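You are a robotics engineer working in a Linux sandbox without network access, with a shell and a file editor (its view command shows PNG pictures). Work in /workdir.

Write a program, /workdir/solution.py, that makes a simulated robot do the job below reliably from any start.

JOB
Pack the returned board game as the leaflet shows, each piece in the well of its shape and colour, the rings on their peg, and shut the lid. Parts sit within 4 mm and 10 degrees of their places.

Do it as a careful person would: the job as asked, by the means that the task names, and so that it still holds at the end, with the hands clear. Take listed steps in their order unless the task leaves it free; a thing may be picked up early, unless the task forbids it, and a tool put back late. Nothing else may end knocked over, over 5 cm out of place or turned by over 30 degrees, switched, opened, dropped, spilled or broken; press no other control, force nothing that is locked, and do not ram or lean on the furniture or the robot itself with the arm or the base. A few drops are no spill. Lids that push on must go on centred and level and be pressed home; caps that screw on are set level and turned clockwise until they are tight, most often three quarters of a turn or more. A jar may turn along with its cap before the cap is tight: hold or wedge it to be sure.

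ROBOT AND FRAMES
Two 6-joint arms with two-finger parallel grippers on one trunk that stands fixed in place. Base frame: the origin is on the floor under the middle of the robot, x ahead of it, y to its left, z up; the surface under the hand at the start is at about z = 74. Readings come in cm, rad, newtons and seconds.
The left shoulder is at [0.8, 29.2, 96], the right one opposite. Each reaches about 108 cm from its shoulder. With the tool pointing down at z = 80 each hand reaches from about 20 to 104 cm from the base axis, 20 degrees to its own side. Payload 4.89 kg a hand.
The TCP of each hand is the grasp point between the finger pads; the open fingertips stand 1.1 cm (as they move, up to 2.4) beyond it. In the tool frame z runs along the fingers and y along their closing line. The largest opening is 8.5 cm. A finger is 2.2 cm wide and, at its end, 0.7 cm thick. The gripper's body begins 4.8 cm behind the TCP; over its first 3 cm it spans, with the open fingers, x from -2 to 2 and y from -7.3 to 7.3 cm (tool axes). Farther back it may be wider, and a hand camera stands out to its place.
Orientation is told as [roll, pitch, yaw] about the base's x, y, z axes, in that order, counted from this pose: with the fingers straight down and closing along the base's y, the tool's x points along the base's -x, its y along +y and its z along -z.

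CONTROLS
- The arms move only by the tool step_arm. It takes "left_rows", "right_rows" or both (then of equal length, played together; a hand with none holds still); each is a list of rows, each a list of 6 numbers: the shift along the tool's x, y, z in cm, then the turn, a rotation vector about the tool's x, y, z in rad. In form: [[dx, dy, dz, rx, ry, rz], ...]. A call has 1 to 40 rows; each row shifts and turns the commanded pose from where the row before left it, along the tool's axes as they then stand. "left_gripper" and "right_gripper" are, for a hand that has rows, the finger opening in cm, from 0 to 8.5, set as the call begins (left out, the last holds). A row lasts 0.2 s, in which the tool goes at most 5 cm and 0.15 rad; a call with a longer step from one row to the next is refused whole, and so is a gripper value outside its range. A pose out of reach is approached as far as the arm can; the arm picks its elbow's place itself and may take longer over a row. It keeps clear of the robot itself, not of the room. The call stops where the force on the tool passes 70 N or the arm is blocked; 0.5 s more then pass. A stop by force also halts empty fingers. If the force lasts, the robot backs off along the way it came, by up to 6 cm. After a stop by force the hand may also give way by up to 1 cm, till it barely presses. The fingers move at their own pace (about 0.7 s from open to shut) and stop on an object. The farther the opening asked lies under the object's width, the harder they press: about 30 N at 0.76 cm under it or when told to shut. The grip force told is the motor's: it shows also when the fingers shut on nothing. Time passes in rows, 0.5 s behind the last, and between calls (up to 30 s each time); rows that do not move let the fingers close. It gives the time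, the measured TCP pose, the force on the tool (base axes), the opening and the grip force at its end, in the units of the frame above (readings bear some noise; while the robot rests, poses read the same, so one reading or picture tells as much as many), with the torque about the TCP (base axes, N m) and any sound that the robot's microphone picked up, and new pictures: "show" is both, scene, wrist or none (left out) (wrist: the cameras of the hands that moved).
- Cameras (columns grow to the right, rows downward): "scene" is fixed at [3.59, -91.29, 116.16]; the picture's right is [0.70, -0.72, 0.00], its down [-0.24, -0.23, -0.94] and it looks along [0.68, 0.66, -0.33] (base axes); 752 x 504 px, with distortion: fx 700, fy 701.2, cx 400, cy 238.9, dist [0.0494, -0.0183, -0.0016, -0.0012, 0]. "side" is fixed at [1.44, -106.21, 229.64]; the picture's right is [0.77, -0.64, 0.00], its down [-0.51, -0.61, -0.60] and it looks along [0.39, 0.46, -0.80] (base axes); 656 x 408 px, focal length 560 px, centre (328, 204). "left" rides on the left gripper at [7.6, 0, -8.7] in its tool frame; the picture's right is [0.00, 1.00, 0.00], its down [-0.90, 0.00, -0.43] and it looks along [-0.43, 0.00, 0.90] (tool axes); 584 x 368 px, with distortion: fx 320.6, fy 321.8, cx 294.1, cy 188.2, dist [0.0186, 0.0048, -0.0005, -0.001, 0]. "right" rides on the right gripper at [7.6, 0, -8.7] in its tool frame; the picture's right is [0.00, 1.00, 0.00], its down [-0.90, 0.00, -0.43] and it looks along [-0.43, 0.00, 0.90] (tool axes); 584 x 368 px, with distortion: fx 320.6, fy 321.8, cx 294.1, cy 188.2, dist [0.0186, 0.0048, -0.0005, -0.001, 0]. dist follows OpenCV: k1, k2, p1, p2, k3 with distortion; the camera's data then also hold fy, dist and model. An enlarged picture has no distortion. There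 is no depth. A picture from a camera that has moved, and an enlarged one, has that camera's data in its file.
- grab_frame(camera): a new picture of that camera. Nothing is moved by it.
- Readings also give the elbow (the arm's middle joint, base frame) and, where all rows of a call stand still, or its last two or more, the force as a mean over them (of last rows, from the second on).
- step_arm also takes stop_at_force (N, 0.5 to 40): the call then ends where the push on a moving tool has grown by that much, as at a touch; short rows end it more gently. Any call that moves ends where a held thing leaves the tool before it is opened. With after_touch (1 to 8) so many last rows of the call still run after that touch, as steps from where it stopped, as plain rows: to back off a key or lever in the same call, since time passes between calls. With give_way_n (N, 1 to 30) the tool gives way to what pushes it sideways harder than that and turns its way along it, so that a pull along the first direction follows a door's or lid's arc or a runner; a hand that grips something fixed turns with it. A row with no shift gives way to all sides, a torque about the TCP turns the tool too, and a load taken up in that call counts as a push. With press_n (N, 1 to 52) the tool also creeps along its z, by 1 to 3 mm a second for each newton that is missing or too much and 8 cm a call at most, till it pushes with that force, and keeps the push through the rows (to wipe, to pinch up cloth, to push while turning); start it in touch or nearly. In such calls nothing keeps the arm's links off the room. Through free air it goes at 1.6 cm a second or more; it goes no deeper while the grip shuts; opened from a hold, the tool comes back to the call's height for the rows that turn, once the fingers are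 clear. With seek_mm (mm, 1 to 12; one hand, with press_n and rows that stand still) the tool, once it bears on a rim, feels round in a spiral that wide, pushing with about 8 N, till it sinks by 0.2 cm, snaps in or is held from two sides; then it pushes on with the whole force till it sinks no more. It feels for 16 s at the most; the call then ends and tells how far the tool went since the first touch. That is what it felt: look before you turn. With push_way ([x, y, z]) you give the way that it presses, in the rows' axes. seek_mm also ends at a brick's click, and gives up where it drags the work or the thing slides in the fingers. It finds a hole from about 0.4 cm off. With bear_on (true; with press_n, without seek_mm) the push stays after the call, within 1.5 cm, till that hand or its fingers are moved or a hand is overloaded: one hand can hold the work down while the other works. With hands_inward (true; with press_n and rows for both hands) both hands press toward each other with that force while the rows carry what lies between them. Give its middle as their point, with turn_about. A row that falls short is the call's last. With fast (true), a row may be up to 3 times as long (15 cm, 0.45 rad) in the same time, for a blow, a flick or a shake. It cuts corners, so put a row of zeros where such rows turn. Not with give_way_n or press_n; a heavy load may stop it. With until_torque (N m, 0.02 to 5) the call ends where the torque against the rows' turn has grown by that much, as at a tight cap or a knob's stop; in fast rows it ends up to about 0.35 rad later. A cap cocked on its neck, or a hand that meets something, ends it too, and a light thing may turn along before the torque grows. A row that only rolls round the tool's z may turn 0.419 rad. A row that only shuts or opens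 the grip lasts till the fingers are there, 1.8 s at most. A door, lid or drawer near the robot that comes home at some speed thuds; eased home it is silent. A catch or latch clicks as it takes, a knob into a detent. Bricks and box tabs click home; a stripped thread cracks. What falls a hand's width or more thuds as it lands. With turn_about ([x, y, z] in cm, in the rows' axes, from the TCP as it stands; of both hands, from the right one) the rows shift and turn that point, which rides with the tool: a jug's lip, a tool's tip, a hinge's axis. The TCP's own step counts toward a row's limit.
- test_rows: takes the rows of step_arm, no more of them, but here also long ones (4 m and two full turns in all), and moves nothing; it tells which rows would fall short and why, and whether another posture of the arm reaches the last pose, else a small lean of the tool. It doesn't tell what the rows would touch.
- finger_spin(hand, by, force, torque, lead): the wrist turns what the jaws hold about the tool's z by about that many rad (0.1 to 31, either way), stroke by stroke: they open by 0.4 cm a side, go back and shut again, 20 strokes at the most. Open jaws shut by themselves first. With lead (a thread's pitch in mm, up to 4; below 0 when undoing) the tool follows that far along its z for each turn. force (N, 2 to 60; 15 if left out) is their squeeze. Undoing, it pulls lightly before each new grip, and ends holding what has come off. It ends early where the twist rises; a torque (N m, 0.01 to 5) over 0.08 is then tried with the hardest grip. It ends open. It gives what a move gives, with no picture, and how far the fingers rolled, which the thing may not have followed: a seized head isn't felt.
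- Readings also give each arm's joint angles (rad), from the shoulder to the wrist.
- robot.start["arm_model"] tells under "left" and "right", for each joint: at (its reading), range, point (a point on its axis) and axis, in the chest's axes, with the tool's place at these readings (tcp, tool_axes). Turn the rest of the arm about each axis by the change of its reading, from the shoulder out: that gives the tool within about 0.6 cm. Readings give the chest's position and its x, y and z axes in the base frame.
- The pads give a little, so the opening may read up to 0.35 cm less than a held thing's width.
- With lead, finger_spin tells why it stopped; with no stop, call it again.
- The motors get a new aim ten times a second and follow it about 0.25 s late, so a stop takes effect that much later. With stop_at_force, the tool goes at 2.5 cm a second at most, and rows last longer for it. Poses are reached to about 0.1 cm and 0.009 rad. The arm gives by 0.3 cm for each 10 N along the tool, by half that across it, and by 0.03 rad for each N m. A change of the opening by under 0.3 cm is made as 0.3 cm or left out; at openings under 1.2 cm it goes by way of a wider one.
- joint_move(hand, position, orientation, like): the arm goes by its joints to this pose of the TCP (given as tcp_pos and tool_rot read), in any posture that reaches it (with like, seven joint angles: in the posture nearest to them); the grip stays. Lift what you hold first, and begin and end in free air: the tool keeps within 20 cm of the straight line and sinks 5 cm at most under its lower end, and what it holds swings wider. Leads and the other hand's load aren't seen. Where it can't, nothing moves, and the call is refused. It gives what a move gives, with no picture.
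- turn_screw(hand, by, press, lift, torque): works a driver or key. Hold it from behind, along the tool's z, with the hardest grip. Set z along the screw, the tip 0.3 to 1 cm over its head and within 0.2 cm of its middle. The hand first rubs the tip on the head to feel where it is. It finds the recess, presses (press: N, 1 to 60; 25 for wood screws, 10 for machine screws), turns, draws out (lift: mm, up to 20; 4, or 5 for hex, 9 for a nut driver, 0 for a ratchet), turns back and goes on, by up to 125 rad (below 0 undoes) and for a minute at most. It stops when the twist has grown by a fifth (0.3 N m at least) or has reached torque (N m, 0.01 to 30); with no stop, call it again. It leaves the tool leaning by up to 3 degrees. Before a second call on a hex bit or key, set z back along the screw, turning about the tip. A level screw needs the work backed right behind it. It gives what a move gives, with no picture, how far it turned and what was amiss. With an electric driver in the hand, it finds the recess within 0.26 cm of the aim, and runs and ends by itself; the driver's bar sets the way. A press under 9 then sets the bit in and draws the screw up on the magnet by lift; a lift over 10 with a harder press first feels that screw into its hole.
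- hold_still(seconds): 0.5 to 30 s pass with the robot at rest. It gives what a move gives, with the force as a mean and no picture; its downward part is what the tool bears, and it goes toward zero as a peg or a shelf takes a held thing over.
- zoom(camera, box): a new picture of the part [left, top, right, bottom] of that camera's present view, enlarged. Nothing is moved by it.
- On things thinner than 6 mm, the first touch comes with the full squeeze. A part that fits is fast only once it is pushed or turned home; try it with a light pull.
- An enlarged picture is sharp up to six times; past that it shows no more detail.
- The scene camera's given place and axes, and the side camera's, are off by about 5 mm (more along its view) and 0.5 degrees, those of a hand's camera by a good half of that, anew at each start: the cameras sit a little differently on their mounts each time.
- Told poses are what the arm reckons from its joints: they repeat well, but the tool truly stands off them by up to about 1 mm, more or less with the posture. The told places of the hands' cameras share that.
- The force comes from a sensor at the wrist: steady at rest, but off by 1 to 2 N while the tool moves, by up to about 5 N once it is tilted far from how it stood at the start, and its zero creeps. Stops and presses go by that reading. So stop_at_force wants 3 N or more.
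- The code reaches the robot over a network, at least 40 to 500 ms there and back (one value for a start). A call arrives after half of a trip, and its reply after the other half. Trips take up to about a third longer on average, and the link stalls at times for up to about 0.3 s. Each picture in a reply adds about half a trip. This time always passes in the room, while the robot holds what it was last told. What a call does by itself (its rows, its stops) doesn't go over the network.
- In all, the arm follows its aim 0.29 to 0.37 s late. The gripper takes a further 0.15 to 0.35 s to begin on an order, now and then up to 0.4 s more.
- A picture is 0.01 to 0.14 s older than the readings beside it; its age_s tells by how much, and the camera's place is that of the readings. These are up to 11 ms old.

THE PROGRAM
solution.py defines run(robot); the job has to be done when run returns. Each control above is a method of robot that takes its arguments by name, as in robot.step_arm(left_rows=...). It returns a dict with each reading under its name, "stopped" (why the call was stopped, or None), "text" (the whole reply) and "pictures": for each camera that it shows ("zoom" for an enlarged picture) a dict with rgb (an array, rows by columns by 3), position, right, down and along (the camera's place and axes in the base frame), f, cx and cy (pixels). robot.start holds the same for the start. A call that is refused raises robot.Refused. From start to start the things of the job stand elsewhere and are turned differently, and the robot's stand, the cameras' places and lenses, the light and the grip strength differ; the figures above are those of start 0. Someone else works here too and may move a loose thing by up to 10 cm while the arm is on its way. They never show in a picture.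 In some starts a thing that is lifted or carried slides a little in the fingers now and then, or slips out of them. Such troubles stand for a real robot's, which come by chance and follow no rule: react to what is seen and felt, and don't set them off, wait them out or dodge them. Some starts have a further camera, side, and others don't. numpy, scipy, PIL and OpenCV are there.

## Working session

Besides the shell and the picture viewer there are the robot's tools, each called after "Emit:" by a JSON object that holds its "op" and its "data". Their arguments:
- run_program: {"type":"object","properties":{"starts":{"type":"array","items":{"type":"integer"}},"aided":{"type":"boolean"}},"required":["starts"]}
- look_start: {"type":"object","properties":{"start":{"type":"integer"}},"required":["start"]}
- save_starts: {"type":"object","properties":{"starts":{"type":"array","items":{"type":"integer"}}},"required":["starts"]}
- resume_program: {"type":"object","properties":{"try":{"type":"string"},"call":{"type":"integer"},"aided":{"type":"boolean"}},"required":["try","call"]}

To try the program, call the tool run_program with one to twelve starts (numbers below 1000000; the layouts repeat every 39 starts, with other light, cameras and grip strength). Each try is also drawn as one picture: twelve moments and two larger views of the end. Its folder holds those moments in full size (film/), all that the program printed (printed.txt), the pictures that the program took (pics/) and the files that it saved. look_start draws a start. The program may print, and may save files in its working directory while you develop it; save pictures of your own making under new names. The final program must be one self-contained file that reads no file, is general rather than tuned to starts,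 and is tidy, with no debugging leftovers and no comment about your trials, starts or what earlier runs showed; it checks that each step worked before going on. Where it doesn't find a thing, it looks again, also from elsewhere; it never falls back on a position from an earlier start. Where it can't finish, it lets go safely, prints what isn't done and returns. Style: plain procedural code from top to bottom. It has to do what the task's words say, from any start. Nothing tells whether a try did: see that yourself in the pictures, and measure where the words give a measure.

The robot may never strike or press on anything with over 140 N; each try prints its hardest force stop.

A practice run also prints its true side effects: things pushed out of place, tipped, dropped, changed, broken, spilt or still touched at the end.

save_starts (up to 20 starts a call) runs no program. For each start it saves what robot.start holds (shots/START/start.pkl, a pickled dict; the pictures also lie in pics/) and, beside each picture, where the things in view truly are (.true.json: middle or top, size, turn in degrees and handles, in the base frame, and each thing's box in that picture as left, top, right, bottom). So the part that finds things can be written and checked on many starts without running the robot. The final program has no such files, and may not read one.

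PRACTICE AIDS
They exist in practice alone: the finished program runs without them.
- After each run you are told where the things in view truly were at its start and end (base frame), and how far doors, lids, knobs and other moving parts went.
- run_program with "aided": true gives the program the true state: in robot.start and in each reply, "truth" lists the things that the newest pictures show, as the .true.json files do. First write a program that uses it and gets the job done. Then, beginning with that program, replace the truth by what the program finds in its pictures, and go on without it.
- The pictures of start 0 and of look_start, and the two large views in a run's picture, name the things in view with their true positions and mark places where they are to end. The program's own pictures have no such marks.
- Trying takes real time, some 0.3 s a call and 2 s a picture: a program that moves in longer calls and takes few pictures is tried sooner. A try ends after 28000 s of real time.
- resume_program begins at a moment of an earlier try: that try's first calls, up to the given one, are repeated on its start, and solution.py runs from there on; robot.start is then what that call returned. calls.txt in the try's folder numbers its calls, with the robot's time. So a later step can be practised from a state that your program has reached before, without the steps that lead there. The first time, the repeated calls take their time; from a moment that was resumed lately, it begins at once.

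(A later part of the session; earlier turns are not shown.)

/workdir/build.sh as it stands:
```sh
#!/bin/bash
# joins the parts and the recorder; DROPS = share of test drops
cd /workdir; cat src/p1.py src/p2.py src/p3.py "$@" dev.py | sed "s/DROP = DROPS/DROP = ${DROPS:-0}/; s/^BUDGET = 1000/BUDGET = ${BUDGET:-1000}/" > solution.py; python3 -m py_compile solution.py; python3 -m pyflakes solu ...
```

Emit:
{"op": "run_program", "data": {"starts": [9,12,13,14,15,16,19,20]}}

```text
start 9: the program ran to its end; ended at 2409 s after 826 calls; force stops 0; side effects: none; picture: runs/016_start9/film.png
truly, at the start (base frame, cm): wooden game case middle [79.1, -3.9, 76.2], turned -175.0 degrees; purple card pack middle [71.6, 32.7, 76.1], turned 28.0 degrees; teal card pack middle [68.6, -40.6, 76.1], turned 106.0 degrees; white die middle [74.8, 21.3, 74.9], turned 61.0 degrees; white die middle [84.7, 11.6, 74.9], turned -159.0 degrees; red boat middle [85.1, 35.6, 75.3], turned -86.0 degrees; blue boat middle [60.9, -46.1, 75.3], turned 151.0 degrees; green boat middle [59.2, 16.9, 75.3], turned -146.0 degrees; yellow boat middle [85.7, -40.7, 75.3], turned 149.0 degrees; island tile middle [69.1, 15.8, 74.9], turned -26.0 degrees; island tile middle [74.2, -30.7, 74.9], turned -176.0 degrees; island tile middle [57.3, 46.6, 74.9], turned 173.0 degrees; life ring middle [61.4, 28.5, 74.5], turned -37.0 degrees; life ring middle [90.4, 20.5, 74.5], turned 80.0 degrees; life ring middle [83.8, -59.8, 74.5], turned 16.0 degrees; sand timer middle [76.2, -51.3, 76.2], turned 118.0 degrees
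truly, at the end (base frame, cm): wooden game case middle [78.9, -3.9, 76.2], turned -175.0 degrees; purple card pack middle [89.3, 4.3, 76.7], turned 4.0 degrees; teal card pack middle [80.5, 3.5, 76.7], turned 5.0 degrees; white die middle [67.1, 2.3, 75.9], turned 5.0 degrees; white die middle [72.6, 2.7, 75.5], turned -177.0 degrees; red boat middle [90.2, -0.6, 75.9], turned -175.0 degrees; blue boat middle [82.6, -1.3, 75.9], turned -175.0 degrees; green boat middle [74.9, -2.0, 75.9], turned -174.0 degrees; yellow boat middle [67.2, -2.8, 75.9], turned -174.0 degrees; island tile middle [91.0, -5.5, 75.5], turned 5.0 degrees; island tile middle [77.8, -6.7, 75.5], turned 6.0 degrees; island tile middle [84.4, -6.2, 75.5], turned -175.0 degrees; life ring middle [67.7, -9.0, 75.1], turned -41.0 degrees; life ring middle [67.8, -8.9, 76.1], turned 82.0 degrees; life ring middle [67.7, -8.9, 77.1], turned 7.0 degrees; sand timer middle [72.8, -7.3, 76.8], turned 125.0 degrees
The white die slipped out of the fingers.
The white die slipped out of the fingers.
The teal card pack slipped out of the fingers.
The yellow boat slipped out of the fingers.
The orange ring slipped out of the fingers.
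The orange ring slipped out of the fingers.
The orange ring slipped out of the fingers.
The green island slipped out of the fingers.
The green beacon slipped out of the fingers.
The yellow beacon slipped out of the fingers.
Not done: the yellow beacon is not in its place.
Not done: the lid is not shut.
Took 1931 s real, 826 calls

start 12: the program ran to its end; ended at 3018 s after 967 calls; force stops 0; side effects: none; picture: runs/016_start12/film.png
truly, at the start (base frame, cm): wooden game case middle [76.5, 0.0, 76.2], turned -90.0 degrees; purple card pack middle [66.3, 35.5, 76.1], turned 167.0 degrees; teal card pack middle [65.7, -34.6, 76.1], turned 146.0 degrees; white die middle [65.7, 20.4, 74.9], turned 148.0 degrees; white die middle [72.6, 49.4, 74.9], turned -105.0 degrees; red boat middle [83.1, 33.5, 75.3], turned 126.0 degrees; blue boat middle [88.1, -25.6, 75.3], turned 78.0 degrees; green boat middle [73.2, 38.7, 75.3], turned -91.0 degrees; yellow boat middle [78.6, -45.4, 75.3], turned 19.0 degrees; island tile middle [66.8, 29.7, 74.9], turned 0.0 degrees; island tile middle [73.7, -27.1, 74.9], turned 63.0 degrees; island tile middle [81.5, 45.9, 74.9], turned 37.0 degrees; life ring middle [93.6, 37.5, 74.5], turned -60.0 degrees; life ring middle [74.4, 24.0, 74.5], turned 149.0 degrees; life ring middle [93.3, -36.6, 74.5], turned 17.0 degrees; sand timer middle [94.1, -30.9, 76.2], turned -36.0 degrees
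truly, at the end (base frame, cm): wooden game case middle [76.5, 0.0, 76.2], turned -90.0 degrees; purple card pack middle [69.4, 10.9, 76.7], turned 90.0 degrees; teal card pack middle [69.2, 2.3, 76.7], turned 89.0 degrees; white die middle [69.4, -5.7, 75.5], turned 180.0 degrees; white die middle [69.2, -11.6, 75.5], turned 2.0 degrees; red boat middle [74.3, 11.5, 75.9], turned -90.0 degrees; blue boat middle [74.3, 3.9, 75.9], turned -89.0 degrees; green boat middle [74.3, -4.0, 75.9], turned -91.0 degrees; yellow boat middle [74.3, -11.6, 75.9], turned -90.0 degrees; island tile middle [79.2, 11.8, 75.5], turned 90.0 degrees; island tile middle [79.2, -1.4, 75.5], turned 30.0 degrees; island tile middle [79.2, 5.2, 75.5], turned 29.0 degrees; life ring middle [77.5, -10.1, 75.5], turned -145.0 degrees; life ring middle [80.6, -11.7, 76.1], turned -151.0 degrees; life ring middle [80.5, -11.7, 75.1], turned 58.0 degrees; sand timer middle [79.3, -6.4, 76.8], turned -29.0 degrees
The white die slipped out of the fingers.
The yellow boat slipped out of the fingers.
The orange ring slipped out of the fingers.
The orange ring slipped out of the fingers.
The green island slipped out of the fingers.
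The green island slipped out of the fingers.
The green island slipped out of the fingers.
The red beacon slipped out of the fingers.
The green beacon slipped out of the fingers.
The orange ring slipped out of the fingers.
Not done: the orange ring is not in its place.
Not done: the green beacon is not in its place.
Not done: the lid is not shut.
Took 2402 s real, 967 calls

start 13: the program ran to its end; ended at 1616 s after 583 calls; force stops 0; side effects: none; picture: runs/016_start13/film.png
truly, at the start (base frame, cm): wooden game case middle [75.4, -5.5, 76.2], turned -95.0 degrees; purple card pack middle [74.0, 46.5, 76.1], turned -152.0 degrees; teal card pack middle [60.6, -49.4, 76.1], turned -112.0 degrees; white die middle [74.4, 25.6, 74.9], turned -160.0 degrees; white die middle [88.9, 40.9, 74.9], turned -173.0 degrees; red boat middle [56.1, 30.2, 75.3], turned -103.0 degrees; blue boat middle [57.2, -18.4, 75.3], turned 65.0 degrees; green boat middle [69.0, 18.1, 75.3], turned 9.0 degrees; yellow boat middle [92.4, -32.1, 75.3], turned 152.0 degrees; island tile middle [68.7, 28.5, 74.9], turned -24.0 degrees; island tile middle [66.1, -40.5, 74.9], turned -175.0 degrees; island tile middle [79.0, 33.9, 74.9], turned -84.0 degrees; life ring middle [82.4, 25.5, 74.5], turned 19.0 degrees; life ring middle [66.5, 42.8, 74.5], turned 65.0 degrees; life ring middle [56.0, -35.8, 74.5], turned -174.0 degrees; sand timer middle [79.9, -33.6, 76.2], turned -141.0 degrees
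truly, at the end (base frame, cm): wooden game case middle [75.5, -5.5, 76.2], turned -95.0 degrees; purple card pack middle [69.2, 6.1, 76.7], turned -94.0 degrees; teal card pack middle [68.5, -2.7, 76.7], turned -93.0 degrees; white die middle [67.8, -10.7, 75.5], turned 175.0 degrees; white die middle [67.3, -16.5, 75.5], turned 175.0 degrees; red boat middle [71.7, 8.3, 76.2], turned -94.0 degrees; blue boat middle [73.6, -1.5, 75.9], turned -95.0 degrees; green boat middle [72.9, -9.3, 75.9], turned -95.0 degrees; yellow boat middle [72.4, -16.8, 75.9], turned -94.0 degrees; island tile middle [79.2, 6.1, 75.5], turned -34.0 degrees; island tile middle [78.8, -0.5, 75.5], turned -155.0 degrees; island tile middle [78.1, -7.1, 75.5], turned -94.0 degrees; life ring middle [78.5, -17.4, 76.1], turned -18.0 degrees; life ring middle [78.5, -17.4, 77.1], turned 64.0 degrees; life ring middle [78.6, -17.3, 75.1], turned -126.0 degrees; sand timer middle [77.8, -12.1, 76.8], turned -155.0 degrees
The red boat slipped out of the fingers.
The blue boat slipped out of the fingers.
The orange ring slipped out of the fingers.
The green island slipped out of the fingers.
The yellow beacon slipped out of the fingers.
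Not done: the red boat is not in its place.
Not done: the lid is not shut.
Took 1251 s real, 583 calls

start 14: the program ran to its end; ended at 2147 s after 735 calls; force stops 0; side effects: none; picture: runs/016_start14/film.png
truly, at the start (base frame, cm): wooden game case middle [75.6, 8.0, 76.2], turned -98.0 degrees; purple card pack middle [82.5, 32.2, 76.1], turned 52.0 degrees; teal card pack middle [69.2, -24.2, 76.1], turned 166.0 degrees; white die middle [81.4, 38.5, 74.9], turned 22.0 degrees; white die middle [71.6, 43.3, 74.9], turned 125.0 degrees; red boat middle [70.3, 53.7, 75.3], turned -31.0 degrees; blue boat middle [58.7, -17.2, 75.3], turned -98.0 degrees; green boat middle [64.2, 41.3, 75.3], turned 75.0 degrees; yellow boat middle [74.3, -36.6, 75.3], turned 176.0 degrees; island tile middle [55.7, 12.1, 74.9], turned 77.0 degrees; island tile middle [68.1, -15.8, 74.9], turned -58.0 degrees; island tile middle [74.1, 30.6, 74.9], turned 145.0 degrees; life ring middle [63.8, 31.2, 74.5], turned 7.0 degrees; life ring middle [63.7, 48.8, 74.5], turned 20.0 degrees; life ring middle [94.6, -16.8, 74.5], turned -149.0 degrees; sand timer middle [59.1, -37.3, 76.2], turned -45.0 degrees
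truly, at the end (base frame, cm): wooden game case middle [75.6, 8.0, 76.2], turned -98.0 degrees; purple card pack middle [70.1, 19.9, 76.7], turned 82.0 degrees; teal card pack middle [68.8, 11.1, 76.7], turned 82.0 degrees; white die middle [66.8, -2.4, 75.5], turned -9.0 degrees; white die middle [67.9, 3.0, 76.2], turned 59.0 degrees; red boat middle [75.0, 19.8, 75.9], turned -99.0 degrees; blue boat middle [74.0, 12.0, 75.9], turned -96.0 degrees; green boat middle [72.9, 4.5, 75.9], turned -98.0 degrees; yellow boat middle [71.8, -3.2, 75.9], turned -98.0 degrees; island tile middle [78.0, 17.0, 76.5], turned -179.0 degrees; island tile middle [79.1, 12.7, 75.5], turned -38.0 degrees; island tile middle [80.1, 19.4, 75.5], turned 142.0 degrees; life ring middle [77.9, -4.1, 75.1], turned -45.0 degrees; life ring middle [75.4, -1.1, 75.5], turned 55.0 degrees; life ring middle [77.9, -4.1, 76.1], turned -141.0 degrees; sand timer middle [77.5, 1.3, 76.8], turned -38.0 degrees
The white die slipped out of the fingers.
The red boat slipped out of the fingers.
The green boat slipped out of the fingers.
The orange ring slipped out of the fingers.
The green island slipped out of the fingers.
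The blue beacon slipped out of the fingers.
The yellow beacon slipped out of the fingers.
Not done: the orange ring is not in its place.
Not done: the green island is not in its place.
Not done: the lid is not shut.
Took 1773 s real, 735 calls

start 15: the program ran to its end; ended at 2276 s after 741 calls; force stops 0; side effects: none; picture: runs/016_start15/film.png
truly, at the start (base frame, cm): wooden game case middle [71.7, -5.3, 76.2], turned -90.0 degrees; purple card pack middle [66.1, 39.9, 76.1], turned 132.0 degrees; teal card pack middle [86.2, -40.7, 76.1], turned -1.0 degrees; white die middle [82.1, 46.9, 74.9], turned 69.0 degrees; white die middle [60.0, 20.8, 74.9], turned 24.0 degrees; red boat middle [56.6, 12.0, 75.3], turned 113.0 degrees; blue boat middle [57.5, -12.8, 75.3], turned -98.0 degrees; green boat middle [87.9, 16.5, 75.3], turned 92.0 degrees; yellow boat middle [53.8, -37.6, 75.3], turned 49.0 degrees; island tile middle [65.3, 21.4, 74.9], turned -175.0 degrees; island tile middle [75.2, -29.9, 74.9], turned -27.0 degrees; island tile middle [75.7, 31.7, 74.9], turned 19.0 degrees; life ring middle [76.7, 24.7, 74.5], turned 142.0 degrees; life ring middle [66.0, 31.1, 74.5], turned 145.0 degrees; life ring middle [69.0, -43.2, 74.5], turned -13.0 degrees; sand timer middle [59.6, -53.4, 76.2], turned 16.0 degrees
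truly, at the end (base frame, cm): wooden game case middle [71.7, -5.3, 76.2], turned -90.0 degrees; purple card pack middle [64.5, 5.7, 76.7], turned 90.0 degrees; teal card pack middle [64.4, -3.1, 76.7], turned -90.0 degrees; white die middle [64.5, -16.9, 75.5], turned 90.0 degrees; white die middle [64.5, -11.0, 75.5], turned 0.0 degrees; red boat middle [69.6, 6.3, 75.9], turned -90.0 degrees; blue boat middle [69.5, -1.4, 75.9], turned -90.0 degrees; green boat middle [69.5, -9.2, 75.9], turned -90.0 degrees; yellow boat middle [69.4, -16.9, 75.9], turned -90.0 degrees; island tile middle [79.5, 1.6, 76.3], turned -110.0 degrees; island tile middle [74.4, -0.2, 75.5], turned -30.0 degrees; island tile middle [74.5, 6.5, 75.5], turned 29.0 degrees; life ring middle [75.6, -16.9, 77.1], turned 142.0 degrees; life ring middle [75.6, -16.9, 76.1], turned 134.0 degrees; life ring middle [75.6, -16.9, 75.1], turned -10.0 degrees; sand timer middle [74.4, -11.7, 76.8], turned 29.0 degrees
The white die slipped out of the fingers.
The purple card pack slipped out of the fingers.
The yellow boat slipped out of the fingers.
The green island slipped out of the fingers.
The red beacon slipped out of the fingers.
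The green beacon slipped out of the fingers.
The yellow beacon slipped out of the fingers.
Not done: the green island is not in its place.
Not done: the blue beacon is not in its place.
Not done: the yellow beacon is not in its place.
Not done: the lid is not shut.
Took 1726 s real, 741 calls

start 16: the program ran to its end; ended at 2601 s after 878 calls; force stops 0; side effects: none; picture: runs/016_start16/film.png
truly, at the start (base frame, cm): wooden game case middle [82.2, 1.1, 76.2], turned -106.0 degrees; purple card pack middle [69.9, 40.4, 76.1], turned -4.0 degrees; teal card pack middle [80.0, -34.2, 76.1], turned -161.0 degrees; white die middle [75.8, 34.4, 74.9], turned -62.0 degrees; white die middle [83.9, 33.8, 74.9], turned 45.0 degrees; red boat middle [72.6, 45.7, 75.3], turned -146.0 degrees; blue boat middle [62.6, -6.5, 75.3], turned -83.0 degrees; green boat middle [56.6, 53.5, 75.3], turned -11.0 degrees; yellow boat middle [85.4, -22.8, 75.3], turned -34.0 degrees; island tile middle [59.4, 46.8, 74.9], turned 0.0 degrees; island tile middle [69.3, -29.8, 74.9], turned -88.0 degrees; island tile middle [76.2, 55.8, 74.9], turned 51.0 degrees; life ring middle [55.8, 30.8, 74.5], turned -177.0 degrees; life ring middle [86.9, 41.9, 74.5], turned -71.0 degrees; life ring middle [56.1, -27.2, 74.5], turned 144.0 degrees; sand timer middle [78.7, -28.3, 76.2], turned 157.0 degrees
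truly, at the end (base frame, cm): wooden game case middle [82.1, 1.2, 76.2], turned -106.0 degrees; purple card pack middle [78.4, 13.8, 76.7], turned 73.0 degrees; teal card pack middle [75.9, 5.3, 76.7], turned -106.0 degrees; white die middle [71.9, -7.9, 75.9], turned -106.0 degrees; white die middle [73.6, -2.4, 75.5], turned 74.0 degrees; red boat middle [83.2, 12.8, 75.9], turned -106.0 degrees; blue boat middle [81.0, 5.4, 75.9], turned -106.0 degrees; green boat middle [78.9, -1.9, 75.9], turned -106.0 degrees; yellow boat middle [76.7, -9.3, 75.9], turned -106.0 degrees; island tile middle [88.2, 11.7, 75.5], turned 14.0 degrees; island tile middle [84.5, -1.0, 75.5], turned -107.0 degrees; island tile middle [86.3, 5.4, 75.5], turned 74.0 degrees; life ring middle [82.7, -11.1, 76.1], turned -179.0 degrees; life ring middle [82.8, -11.0, 77.1], turned -73.0 degrees; life ring middle [82.8, -11.1, 75.1], turned -175.0 degrees; sand timer middle [82.5, 2.5, 75.8], turned -50.0 degrees
The red boat slipped out of the fingers.
The black sand timer slipped out of the fingers.
Not done: the black sand timer is not in its place.
Not done: the lid is not shut.
Took 2339 s real, 878 calls

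start 19: the program ran to its end; ended at 2021 s after 679 calls; force stops 0; side effects: none; picture: runs/016_start19/film.png
truly, at the start (base frame, cm): wooden game case middle [73.7, 5.8, 76.2], turned -84.0 degrees; purple card pack middle [75.5, 32.2, 76.1], turned 157.0 degrees; teal card pack middle [64.2, -17.8, 76.1], turned 2.0 degrees; white die middle [56.2, 15.6, 74.9], turned 27.0 degrees; white die middle [82.6, 38.0, 74.9], turned 82.0 degrees; red boat middle [66.5, 29.0, 75.3], turned 97.0 degrees; blue boat middle [54.1, -6.3, 75.3], turned -123.0 degrees; green boat middle [57.6, 42.4, 75.3], turned 81.0 degrees; yellow boat middle [87.5, -18.2, 75.3], turned -91.0 degrees; island tile middle [59.9, 33.8, 74.9], turned 18.0 degrees; island tile middle [80.9, -31.7, 74.9], turned -113.0 degrees; island tile middle [87.1, 50.9, 74.9], turned -104.0 degrees; life ring middle [57.9, 48.5, 74.5], turned 178.0 degrees; life ring middle [70.2, 42.0, 74.5], turned 142.0 degrees; life ring middle [57.7, -29.0, 74.5], turned 102.0 degrees; sand timer middle [55.6, -14.2, 76.2], turned -80.0 degrees
truly, at the end (base frame, cm): wooden game case middle [73.7, 5.8, 76.2], turned -84.0 degrees; purple card pack middle [65.4, 15.9, 76.7], turned 97.0 degrees; teal card pack middle [66.3, 7.1, 76.7], turned -83.0 degrees; white die middle [67.1, -0.7, 75.5], turned 6.0 degrees; white die middle [67.8, -6.4, 75.5], turned 97.0 degrees; red boat middle [70.3, 17.0, 75.9], turned -84.0 degrees; blue boat middle [71.1, 9.4, 75.9], turned -84.0 degrees; green boat middle [71.9, 1.7, 75.9], turned -84.0 degrees; yellow boat middle [72.8, -5.9, 75.9], turned -84.0 degrees; island tile middle [75.2, 17.8, 75.5], turned 96.0 degrees; island tile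 middle [76.7, 4.8, 75.5], turned 36.0 degrees; island tile middle [75.8, 11.2, 75.5], turned -84.0 degrees; life ring middle [83.0, -7.0, 75.1], turned -178.0 degrees; life ring middle [79.0, -5.3, 76.1], turned 140.0 degrees; life ring middle [79.0, -5.2, 75.1], turned 109.0 degrees; sand timer middle [77.2, -0.3, 76.8], turned -83.0 degrees
The white die slipped out of the fingers.
The yellow boat slipped out of the fingers.
The orange ring slipped out of the fingers.
The orange ring slipped out of the fingers.
The green island slipped out of the fingers.
The green island slipped out of the fingers.
The red beacon slipped out of the fingers.
Not done: the orange ring is not in its place.
Not done: the lid is not shut.
Took 1531 s real, 679 calls

start 20: the program ran to its end; ended at 3263 s after 1087 calls; force stops 0; side effects: none; picture: runs/016_start20/film.png
truly, at the start (base frame, cm): wooden game case middle [72.8, -4.2, 76.2], turned -82.0 degrees; purple card pack middle [77.2, 29.5, 76.1], turned -60.0 degrees; teal card pack middle [85.7, -40.5, 76.1], turned 33.0 degrees; white die middle [85.4, 34.4, 74.9], turned -168.0 degrees; white die middle [79.9, 36.8, 74.9], turned -11.0 degrees; red boat middle [87.9, 19.0, 75.3], turned 15.0 degrees; blue boat middle [64.4, -27.2, 75.3], turned -102.0 degrees; green boat middle [78.5, 49.2, 75.3], turned -132.0 degrees; yellow boat middle [63.0, -41.9, 75.3], turned 15.0 degrees; island tile middle [73.7, 20.2, 74.9], turned -24.0 degrees; island tile middle [82.2, -31.8, 74.9], turned -12.0 degrees; island tile middle [58.5, 42.8, 74.9], turned 18.0 degrees; life ring middle [63.2, 25.3, 74.5], turned -137.0 degrees; life ring middle [80.5, 20.5, 74.5], turned 39.0 degrees; life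 ring middle [57.1, -28.0, 74.5], turned 144.0 degrees; sand timer middle [70.1, -58.0, 76.2], turned 80.0 degrees
truly, at the end (base frame, cm): wooden game case middle [72.8, -4.2, 76.2], turned -82.0 degrees; purple card pack middle [64.1, 5.6, 76.7], turned -83.0 degrees; teal card pack middle [65.3, -3.1, 76.7], turned 99.0 degrees; white die middle [66.6, -11.1, 75.5], turned -172.0 degrees; white die middle [66.8, -19.6, 75.5], turned 102.0 degrees; red boat middle [68.9, 6.9, 75.9], turned -82.0 degrees; blue boat middle [70.0, -0.7, 75.9], turned -81.0 degrees; green boat middle [71.2, -8.3, 75.9], turned -83.0 degrees; yellow boat middle [72.4, -16.1, 75.9], turned -82.0 degrees; island tile middle [73.8, 7.9, 75.5], turned -21.0 degrees; island tile middle [74.9, 1.4, 75.5], turned -22.0 degrees; island tile middle [75.8, -5.1, 75.5], turned 38.0 degrees; life ring middle [78.5, -15.1, 76.1], turned -145.0 degrees; life ring middle [78.5, -15.0, 77.1], turned 10.0 degrees; life ring middle [78.5, -15.1, 75.1], turned 152.0 degrees; sand timer middle [72.8, -11.9, 76.4], turned 74.0 degrees
The white die slipped out of the fingers.
The yellow boat slipped out of the fingers.
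The black sand timer slipped out of the fingers.
The orange ring slipped out of the fingers.
The orange ring slipped out of the fingers.
The green beacon slipped out of the fingers.
The yellow beacon slipped out of the fingers.
The yellow beacon slipped out of the fingers.
Not done: the white die is not in its place.
Not done: the black sand timer is not in its place.
Not done: the lid is not shut.
Took 2551 s real, 1087 calls
```

```bash
cd /workdir; ls; wc -l src/*.py; cat mk.sh; cat src/p1.py src/p2.py
```

```text
__pycache__
ba0.pkl
ba_case.py
ba_piece.py
build.sh
c1.py
c2.py
c3.py
c4.py
c5.py
c6.py
c7.py
c8.py
c9.py
calls.py
crops.py
dev.py
ed.py
g.py
g2.py
g3.py
g4.py
g5.py
leant.py
lib0.py
link.py
logs.py
mk.sh
mont.py
o1.txt
o2.txt
odd.py
off.py
pics
resume.sh
runs
see.py
shots
solution.py
src
src_v1
start0
stats.py
t1.py
t2.py
t3.py
t4.py
truth.py
v
views0.pkl
views1.pkl
vis0.py
why.py
  162 src/p1.py
  129 src/p2.py
  238 src/p3.py
  384 src/p4a.py
   94 src/p4b.py
  147 src/p5.py
  279 src/p6.py
  185 src/p7.py
  164 src/p8.py
   70 src/p9.py
   11 src/t_run.py
   11 src/t_survey.py
 1874 total
#!/bin/bash
cd /workdir; ./build.sh src/p4*.py src/p[5-9].py
"""Pack the board game in the leaflet's order and shut the lid.

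Lengths are in cm. A pose is a 4 x 4 matrix. The case's frame lies in the middle of its underside,
with x along the hinge and y toward it; a piece's frame lies in the middle of its foot.
"""
import functools
import itertools

import cv2
import numpy as np
from numpy.linalg import inv, norm
from scipy.ndimage import uniform_filter
from scipy.sparse.csgraph import dijkstra
from scipy.spatial import ConvexHull
from scipy.spatial.transform import Rotation

# ---------------------------------------------------------------- geometry

HANDS = ("left", "right")
UP = np.array([0.0, 0.0, 1.0])
TABLE = 74.0


def pose(place=(0, 0, 0), turn=(0, 0, 0)):
    T = np.eye(4)
    T[:3, :3] = Rotation.from_rotvec(turn).as_matrix()
    T[:3, 3] = place
    return T


def frame(y, z, place):
    T = np.eye(4)
    T[:3] = np.stack([np.cross(y, z), y, z, place], 1)
    return T


def shifted(T, by):
    return pose(by) @ T


def apply(T, points):
    return np.asarray(points, float) @ T[:3, :3].T + T[:3, 3]


def unit(v):
    return v / np.maximum(norm(v, axis=-1, keepdims=True), 1e-9)


def wrap(angle, period=2 * np.pi):
    return (angle + period / 2) % period - period / 2


def yaw_of(T):
    return np.arctan2(T[1, 0], T[0, 0])


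def turn_of(T):
    return Rotation.from_matrix(T[:3, :3]).as_rotvec()


def apart(A, B):
    """The distance and the angle between two poses."""
    return norm(A[:3, 3] - B[:3, 3]), norm(turn_of(inv(A) @ B))


def grid(*axes):
    return np.stack(np.meshgrid(*axes, indexing="ij"), -1).reshape(-1, len(axes)).astype(float)


def polygon(corners, radius):
    t = np.arange(corners) * 2 * np.pi / corners
    return radius * np.stack([np.cos(t), np.sin(t)], 1)


def rectangle(length, width):
    return np.array([[-1, -1], [1, -1], [1, 1], [-1, 1]]) * [length / 2, width / 2]


def grown(outline, by):
    side = unit(np.roll(outline, -1, 0) - outline) @ [[0, -1], [1, 0]]
    last = np.roll(side, 1, 0)
    return outline + by * (side + last) / (1 + (side * last).sum(1))[:, None]


def prism(outline, *levels):
    return np.array([[x, y, z] for z in levels for x, y in outline], float)


def lathe(*profile):
    return np.vstack([prism(polygon(24, r), z) for r, z in profile])


def solid(corners):
    """A convex body, as its corners and its bounding planes. A big one also has planes across its edges."""
    hull = ConvexHull(corners)
    corners, planes = hull.points[hull.vertices], np.unique(hull.equations.round(5), axis=0)
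    if np.ptp(corners, axis=0).max() > 20:
        ways = unit(np.delete(grid(*[(-1, 0, 1)] * 3), 13, 0))
        planes = np.vstack([planes, np.c_[ways, -(corners @ ways.T).max(0)]])
    return {"corners": corners, "planes": planes}


def placed(body, T):
    normals = body["planes"][:, :3] @ T[:3, :3].T
    return {"corners": apply(T, body["corners"]), "planes": np.c_[normals, body["planes"][:, 3] - normals @ T[:3, 3]]}


def outside(body, points):
    """How far the points lie outside the body, at least; below zero inside it."""
    return (points @ body["planes"][:, :3].T + body["planes"][:, 3]).max(-1)


def hidden(eye, points, bodies, slack=0.0):
    """Which points lie behind one of the bodies, each grown by slack, as seen from the eye."""
    rays = points - eye
    ways = unit(rays)
    result = np.zeros(len(points), bool)
    for body in bodies:
        middle = body["corners"].mean(0) - eye
        radius = norm(body["corners"] - eye - middle, axis=1).max() + 2 * abs(slack)
        near = np.flatnonzero(middle @ middle - (ways @ middle) ** 2 < radius ** 2)
        if len(near):
            rate = rays[near] @ body["planes"][:, :3].T
            rate = np.where(abs(rate) < 1e-9, 1e-9, rate)
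            cut = (slack - body["planes"][:, :3] @ eye - body["planes"][:, 3]) / rate
            enter = np.where(rate < 0, cut, 0).max(1)
            result[near] |= enter < np.where(rate > 0, cut, 1).min(1).clip(max=1)
    return result


def edges_of(corners, step):
    """Points along a convex body's edges. A row holds the point, the edge's way and both faces' normals."""
    hull = ConvexHull(corners)
    rows = []
    for i, triangle in enumerate(hull.simplices):
        for k, j in enumerate(hull.neighbors[i]):
            first, second = hull.equations[[i, j], :3]
            if j > i and first @ second < 0.9999:
                a, b = hull.points[np.delete(triangle, k)]
                count = max(1, int(norm(b - a) / step))
                rows += [np.r_[a + (b - a) * (n + 1) / (count + 1), unit(b - a), first, second] for n in range(count)]
    return np.array(rows)


def skin_of(corners, patch=0.15):
    """Points on a convex body's surface, one for each patch of this area. A row holds the point and the normal."""
    hull = ConvexHull(corners)
    a, b, c = triangles = hull.points[hull.simplices.T]
    faces = np.searchsorted(np.cumsum(norm(np.cross(b - a, c - a), axis=1) / 2), np.arange(patch / 2, hull.area, patch))
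    shares = np.random.default_rng(0).dirichlet([1, 1, 1], len(faces)).T
    return np.c_[(triangles[:, faces] * shares[..., None]).sum(0), hull.equations[faces, :3]]


def line_of(outline, level, step):
    """Points along a level outline. A row holds the point and the line's way."""
    rows = []
    for a, b in zip(outline, np.roll(outline, -1, 0)):
        count = max(1, int(norm(b - a) / step))
        rows += [np.r_[a + (b - a) * (n + 1) / (count + 1), level, unit(b - a), 0] for n in range(count)]
    return np.array(rows)


# ---------------------------------------------------------------- the game

def shape(outline, hulls, group, pinches, endwise=(), bevel=0.0, coloured=(), bare=None, lines=(), tumbles=()):
    """A kind of piece, made of convex hulls. It looks the same after each turn of its group.

    A pinch is the bearing of the closing line in degrees, the width, the point to take the piece by, how far
    below that point the pads reach, and a cost. Endwise are pinches from foot to top: a width and a point.
    Coloured are the parts that may show as one patch of its colour, and bare is the space in which it has none.
    Lines are drawn on its top. Tumbles are the rolls, in degrees, by which it may come to lie.
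    """
    corners, bodies = np.vstack(hulls), [solid(hull) for hull in hulls]
    middle = UP * corners[:, 2].max() / 2
    turns = [pose(middle, turn) @ pose(-middle) for turn in Rotation.create_group(group).as_rotvec()]
    skin = np.vstack([skin_of(hull) for hull in hulls])
    skin = skin[np.min([outside(body, skin[:, :3] + 0.05 * skin[:, 3:]) for body in bodies], 0) > 0]
    return {"outline": outline, "bodies": bodies, "whole": solid(corners), "middle": middle, "turns": turns,
            "ways": sum(T[2, 2] > 0.9 for T in turns), "edges": np.vstack([edges_of(hull, 0.3) for hull in hulls]),
            "skin": skin, "bare": np.zeros(len(skin), bool) if bare is None else outside(solid(bare), skin[:, :3]) < 0,
            "pinches": [(pose(turn=np.radians(bearing) * UP)[:3, 0], *more) for bearing, *more in pinches]
            + [(UP, width, point, 0.6, 3) for width, point in endwise],
            "bevel": bevel, "coloured": [corners, *coloured], "lines": lines, "tumbles": tumbles}


PACK, DIE, ISLAND, TIMER = rectangle(6.4, 1.6), rectangle(1.9, 1.9), polygon(6, 2.1), polygon(6, 1.4)
BOAT = np.array([[-2.6, -1], [0.9, -1], [2.6, 0], [0.9, 1], [-2.6, 1]])
CABIN = rectangle(1.7, 1.2) - [1.15, 0]
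SHAPES = {
    "die": shape(DIE, [prism(DIE, 0, 1.9)], "O",
                 [(a, 2.59 if a % 90 else 1.9, (0, 0, 1.6), 0.62, 3 if a % 90 else 0) for a in range(0, 180, 45)],
                 bevel=0.12, coloured=[prism(DIE, 1.9)]),
    "card pack": shape(PACK, [prism(PACK, 0, 4.3)], "C2",
                       [(90, 1.6, (x, 0, 3.4), 1.1, abs(x) / 3) for x in (0, -1.8, 1.8)]
                       + [(0, 6.4, (0, 0, 3.4), 1.1, 1.5)], endwise=[(4.3, (x, 0, 2.15)) for x in (0, -1.8, 1.8)],
                       bevel=0.07, coloured=[prism(PACK, 2.5, 4.3)], bare=prism(rectangle(6.38, 2), 0.01, 1.2),
                       tumbles=[90]),
    "boat": shape(BOAT, [prism(BOAT, 0, 1.8), prism(CABIN, 1.8, 2.6)], "C1",
                  [(90, 2.0, (-0.6, 0, 1.55), 0.6, 0), (0, 5.1, (0, 0, 1.55), 0.6, 3)],
                  endwise=[(1.8, (1.0, 0, 0.9)), (2.6, (-1.15, 0, 1.3))],
                  bevel=0.1, coloured=[prism(BOAT, 0, 1.8)], bare=prism(BOAT, 1.81, 3), tumbles=[90, -90, 180]),
    "sand timer": shape(TIMER, [prism(TIMER, 0, 0.5), prism(TIMER, 3.9, 4.4)], "D6",
                        [(a, 2.42, (0, 0, 3.9), 1.2, 0) for a in (30, 90, 150)], endwise=[(4.4, (0, 0, 2.2))],
                        bevel=0.05, coloured=[prism(TIMER, 4.2, 4.4)], bare=prism(TIMER, 0.49, 3.91), tumbles=[90]),
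    "ring": shape(polygon(24, 1.75), [lathe((1.76, 0), (1.76, 0.6), (1.0, 1.0))], "C24",
                  [(a, 3.5, (0, 0, 0.55), 0.37, 0) for a in range(0, 180, 15)], endwise=[(1.0, (0, 0, 0.5))],
                  bare=prism(polygon(12, 0.68), -1, 2), lines=line_of(polygon(24, 0.68), 0.82, 1)),
    "island": shape(ISLAND, [prism(ISLAND, 0, 1.8)], "C6",
                    [(a, 3.64 if a % 60 else 4.17, (0, 0, 1.55), 0.6, 0 if a % 60 else 3) for a in range(0, 180, 30)],
                    endwise=[(1.8, (0, 0, 0.9))], bevel=0.1, bare=prism(polygon(12, 1.1), 1, 2),
                    lines=line_of(polygon(24, 1.1), 1.8, 1), tumbles=[90, 180]),
    "beacon": shape(polygon(12, 1.2), [lathe((1.15, 0), (1.15, 1.95), (0.92, 2.85)), lathe((0.96, 3.45), (0.05, 4.2))],
                    "C24", [(a, 2.3, (0, 0, 1.7), 0.72, 0) for a in range(0, 180, 15)], endwise=[(4.2, (0, 0, 2.1))],
                    tumbles=[90]),
}

FLOOR, RIM, WALL, PEG_TOP = 0.6, 1.4, 2.7, 4.4
PEG = np.array([11.6, 4.0])
FLEET = ("red", "blue", "green", "yellow")
PLACES = [{"kind": kind, "colour": colour, "pose": pose(place)} for kind, colour, place in (
    [("die", "white", (x, -7.2, FLOOR)) for x in (5.8, 11.5)]
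    + [("card pack", colour, (x, -7.2, FLOOR)) for colour, x in (("purple", -11.0), ("teal", -2.2))]
    + [("boat", colour, (7.7 * n - 11.53, -2.2, FLOOR)) for n, colour in enumerate(FLEET)]
    + [("sand timer", "black", (6.4, 2.8, FLOOR))]
    + [("ring", "orange", (*PEG, FLOOR + n)) for n in range(3)]
    + [("island", "green", (x, 2.8, FLOOR)) for x in (-11.8, -5.2, 1.4)]
    + [("beacon", colour, (6.0 * n - 11.8, 7.6, FLOOR)) for n, colour in enumerate(FLEET)])]
WELLS = [(place["colour"], SHAPES[place["kind"]]["outline"] + place["pose"][:2, 3])
         for place in PLACES if place["kind"] != "ring"]

OUTER, INNER = rectangle(33.2, 22.2), rectangle(32.1, 21.1)
WALLS = [solid(prism([OUTER[n - 1], OUTER[n], INNER[n], INNER[n - 1]], 0, WALL)) for n in range(4)]
POST = solid(prism(polygon(12, 0.6) + PEG, FLOOR, PEG_TOP))
TRAY = [solid(prism(OUTER, 0, FLOOR))] + [solid(prism(grown(outline, 0.45), FLOOR, RIM)) for _, outline in WELLS]

HINGE = pose((0, 11.4, WALL))
LID_TOP = 3.5
LID = prism(OUTER - [0, 11.4], 0, LID_TOP)
LID_BODIES = [solid(LID), solid(prism(rectangle(3.8, 1.4) - [0, 23.1], 0.7, 1.3))]

# The leaflet's stand, from the middle of its foot, and the stack of boxes; both with some room round them.
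LEAFLET = solid([[x, y, z] for x, z in ((-1.5, 0), (14, 28), (19, 28), (19, 0)) for y in (-22.5, 22.5)])
STACK = solid(prism(rectangle(24, 30.5), 0, 11.5))

state = {}


def lid_pose(angle):
    return state["case"] @ HINGE @ pose(turn=(-angle, 0, 0))


def body_of(piece):
    return placed(SHAPES[piece["kind"]]["whole"], piece["pose"])


def upright(T):
    return T[2, 2] > 0.9


def standing(piece):
    """Whether the piece stands upright on the table."""
    return piece["pose"][2, 2] > 0.999 and abs(piece["pose"][2, 3] - TABLE) < 0.05


def foot(piece, T):
    """The height of the piece's lowest point in this pose."""
    return apply(T, SHAPES[piece["kind"]]["whole"]["corners"])[:, 2].min()


def middle_of(piece):
    return apply(piece["pose"], SHAPES[piece["kind"]]["middle"])


def over_case(points, beyond=0.0):
    return (abs(apply(inv(state["case"]), points)[..., :2]) < OUTER[2] + beyond).all(-1)


def lid_bodies():
    return [placed(body, lid_pose(state["lid"])) for body in LID_BODIES]


def case_bodies(parts):
    return [placed(body, state["case"]) for body in parts]


def things(without=None):
    """What stands on the table, apart from the case's tray and lid."""
    return (state["scenery"] + case_bodies(WALLS + [POST])
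            + [body_of(piece) for piece in state["pieces"] if piece is not without])
```

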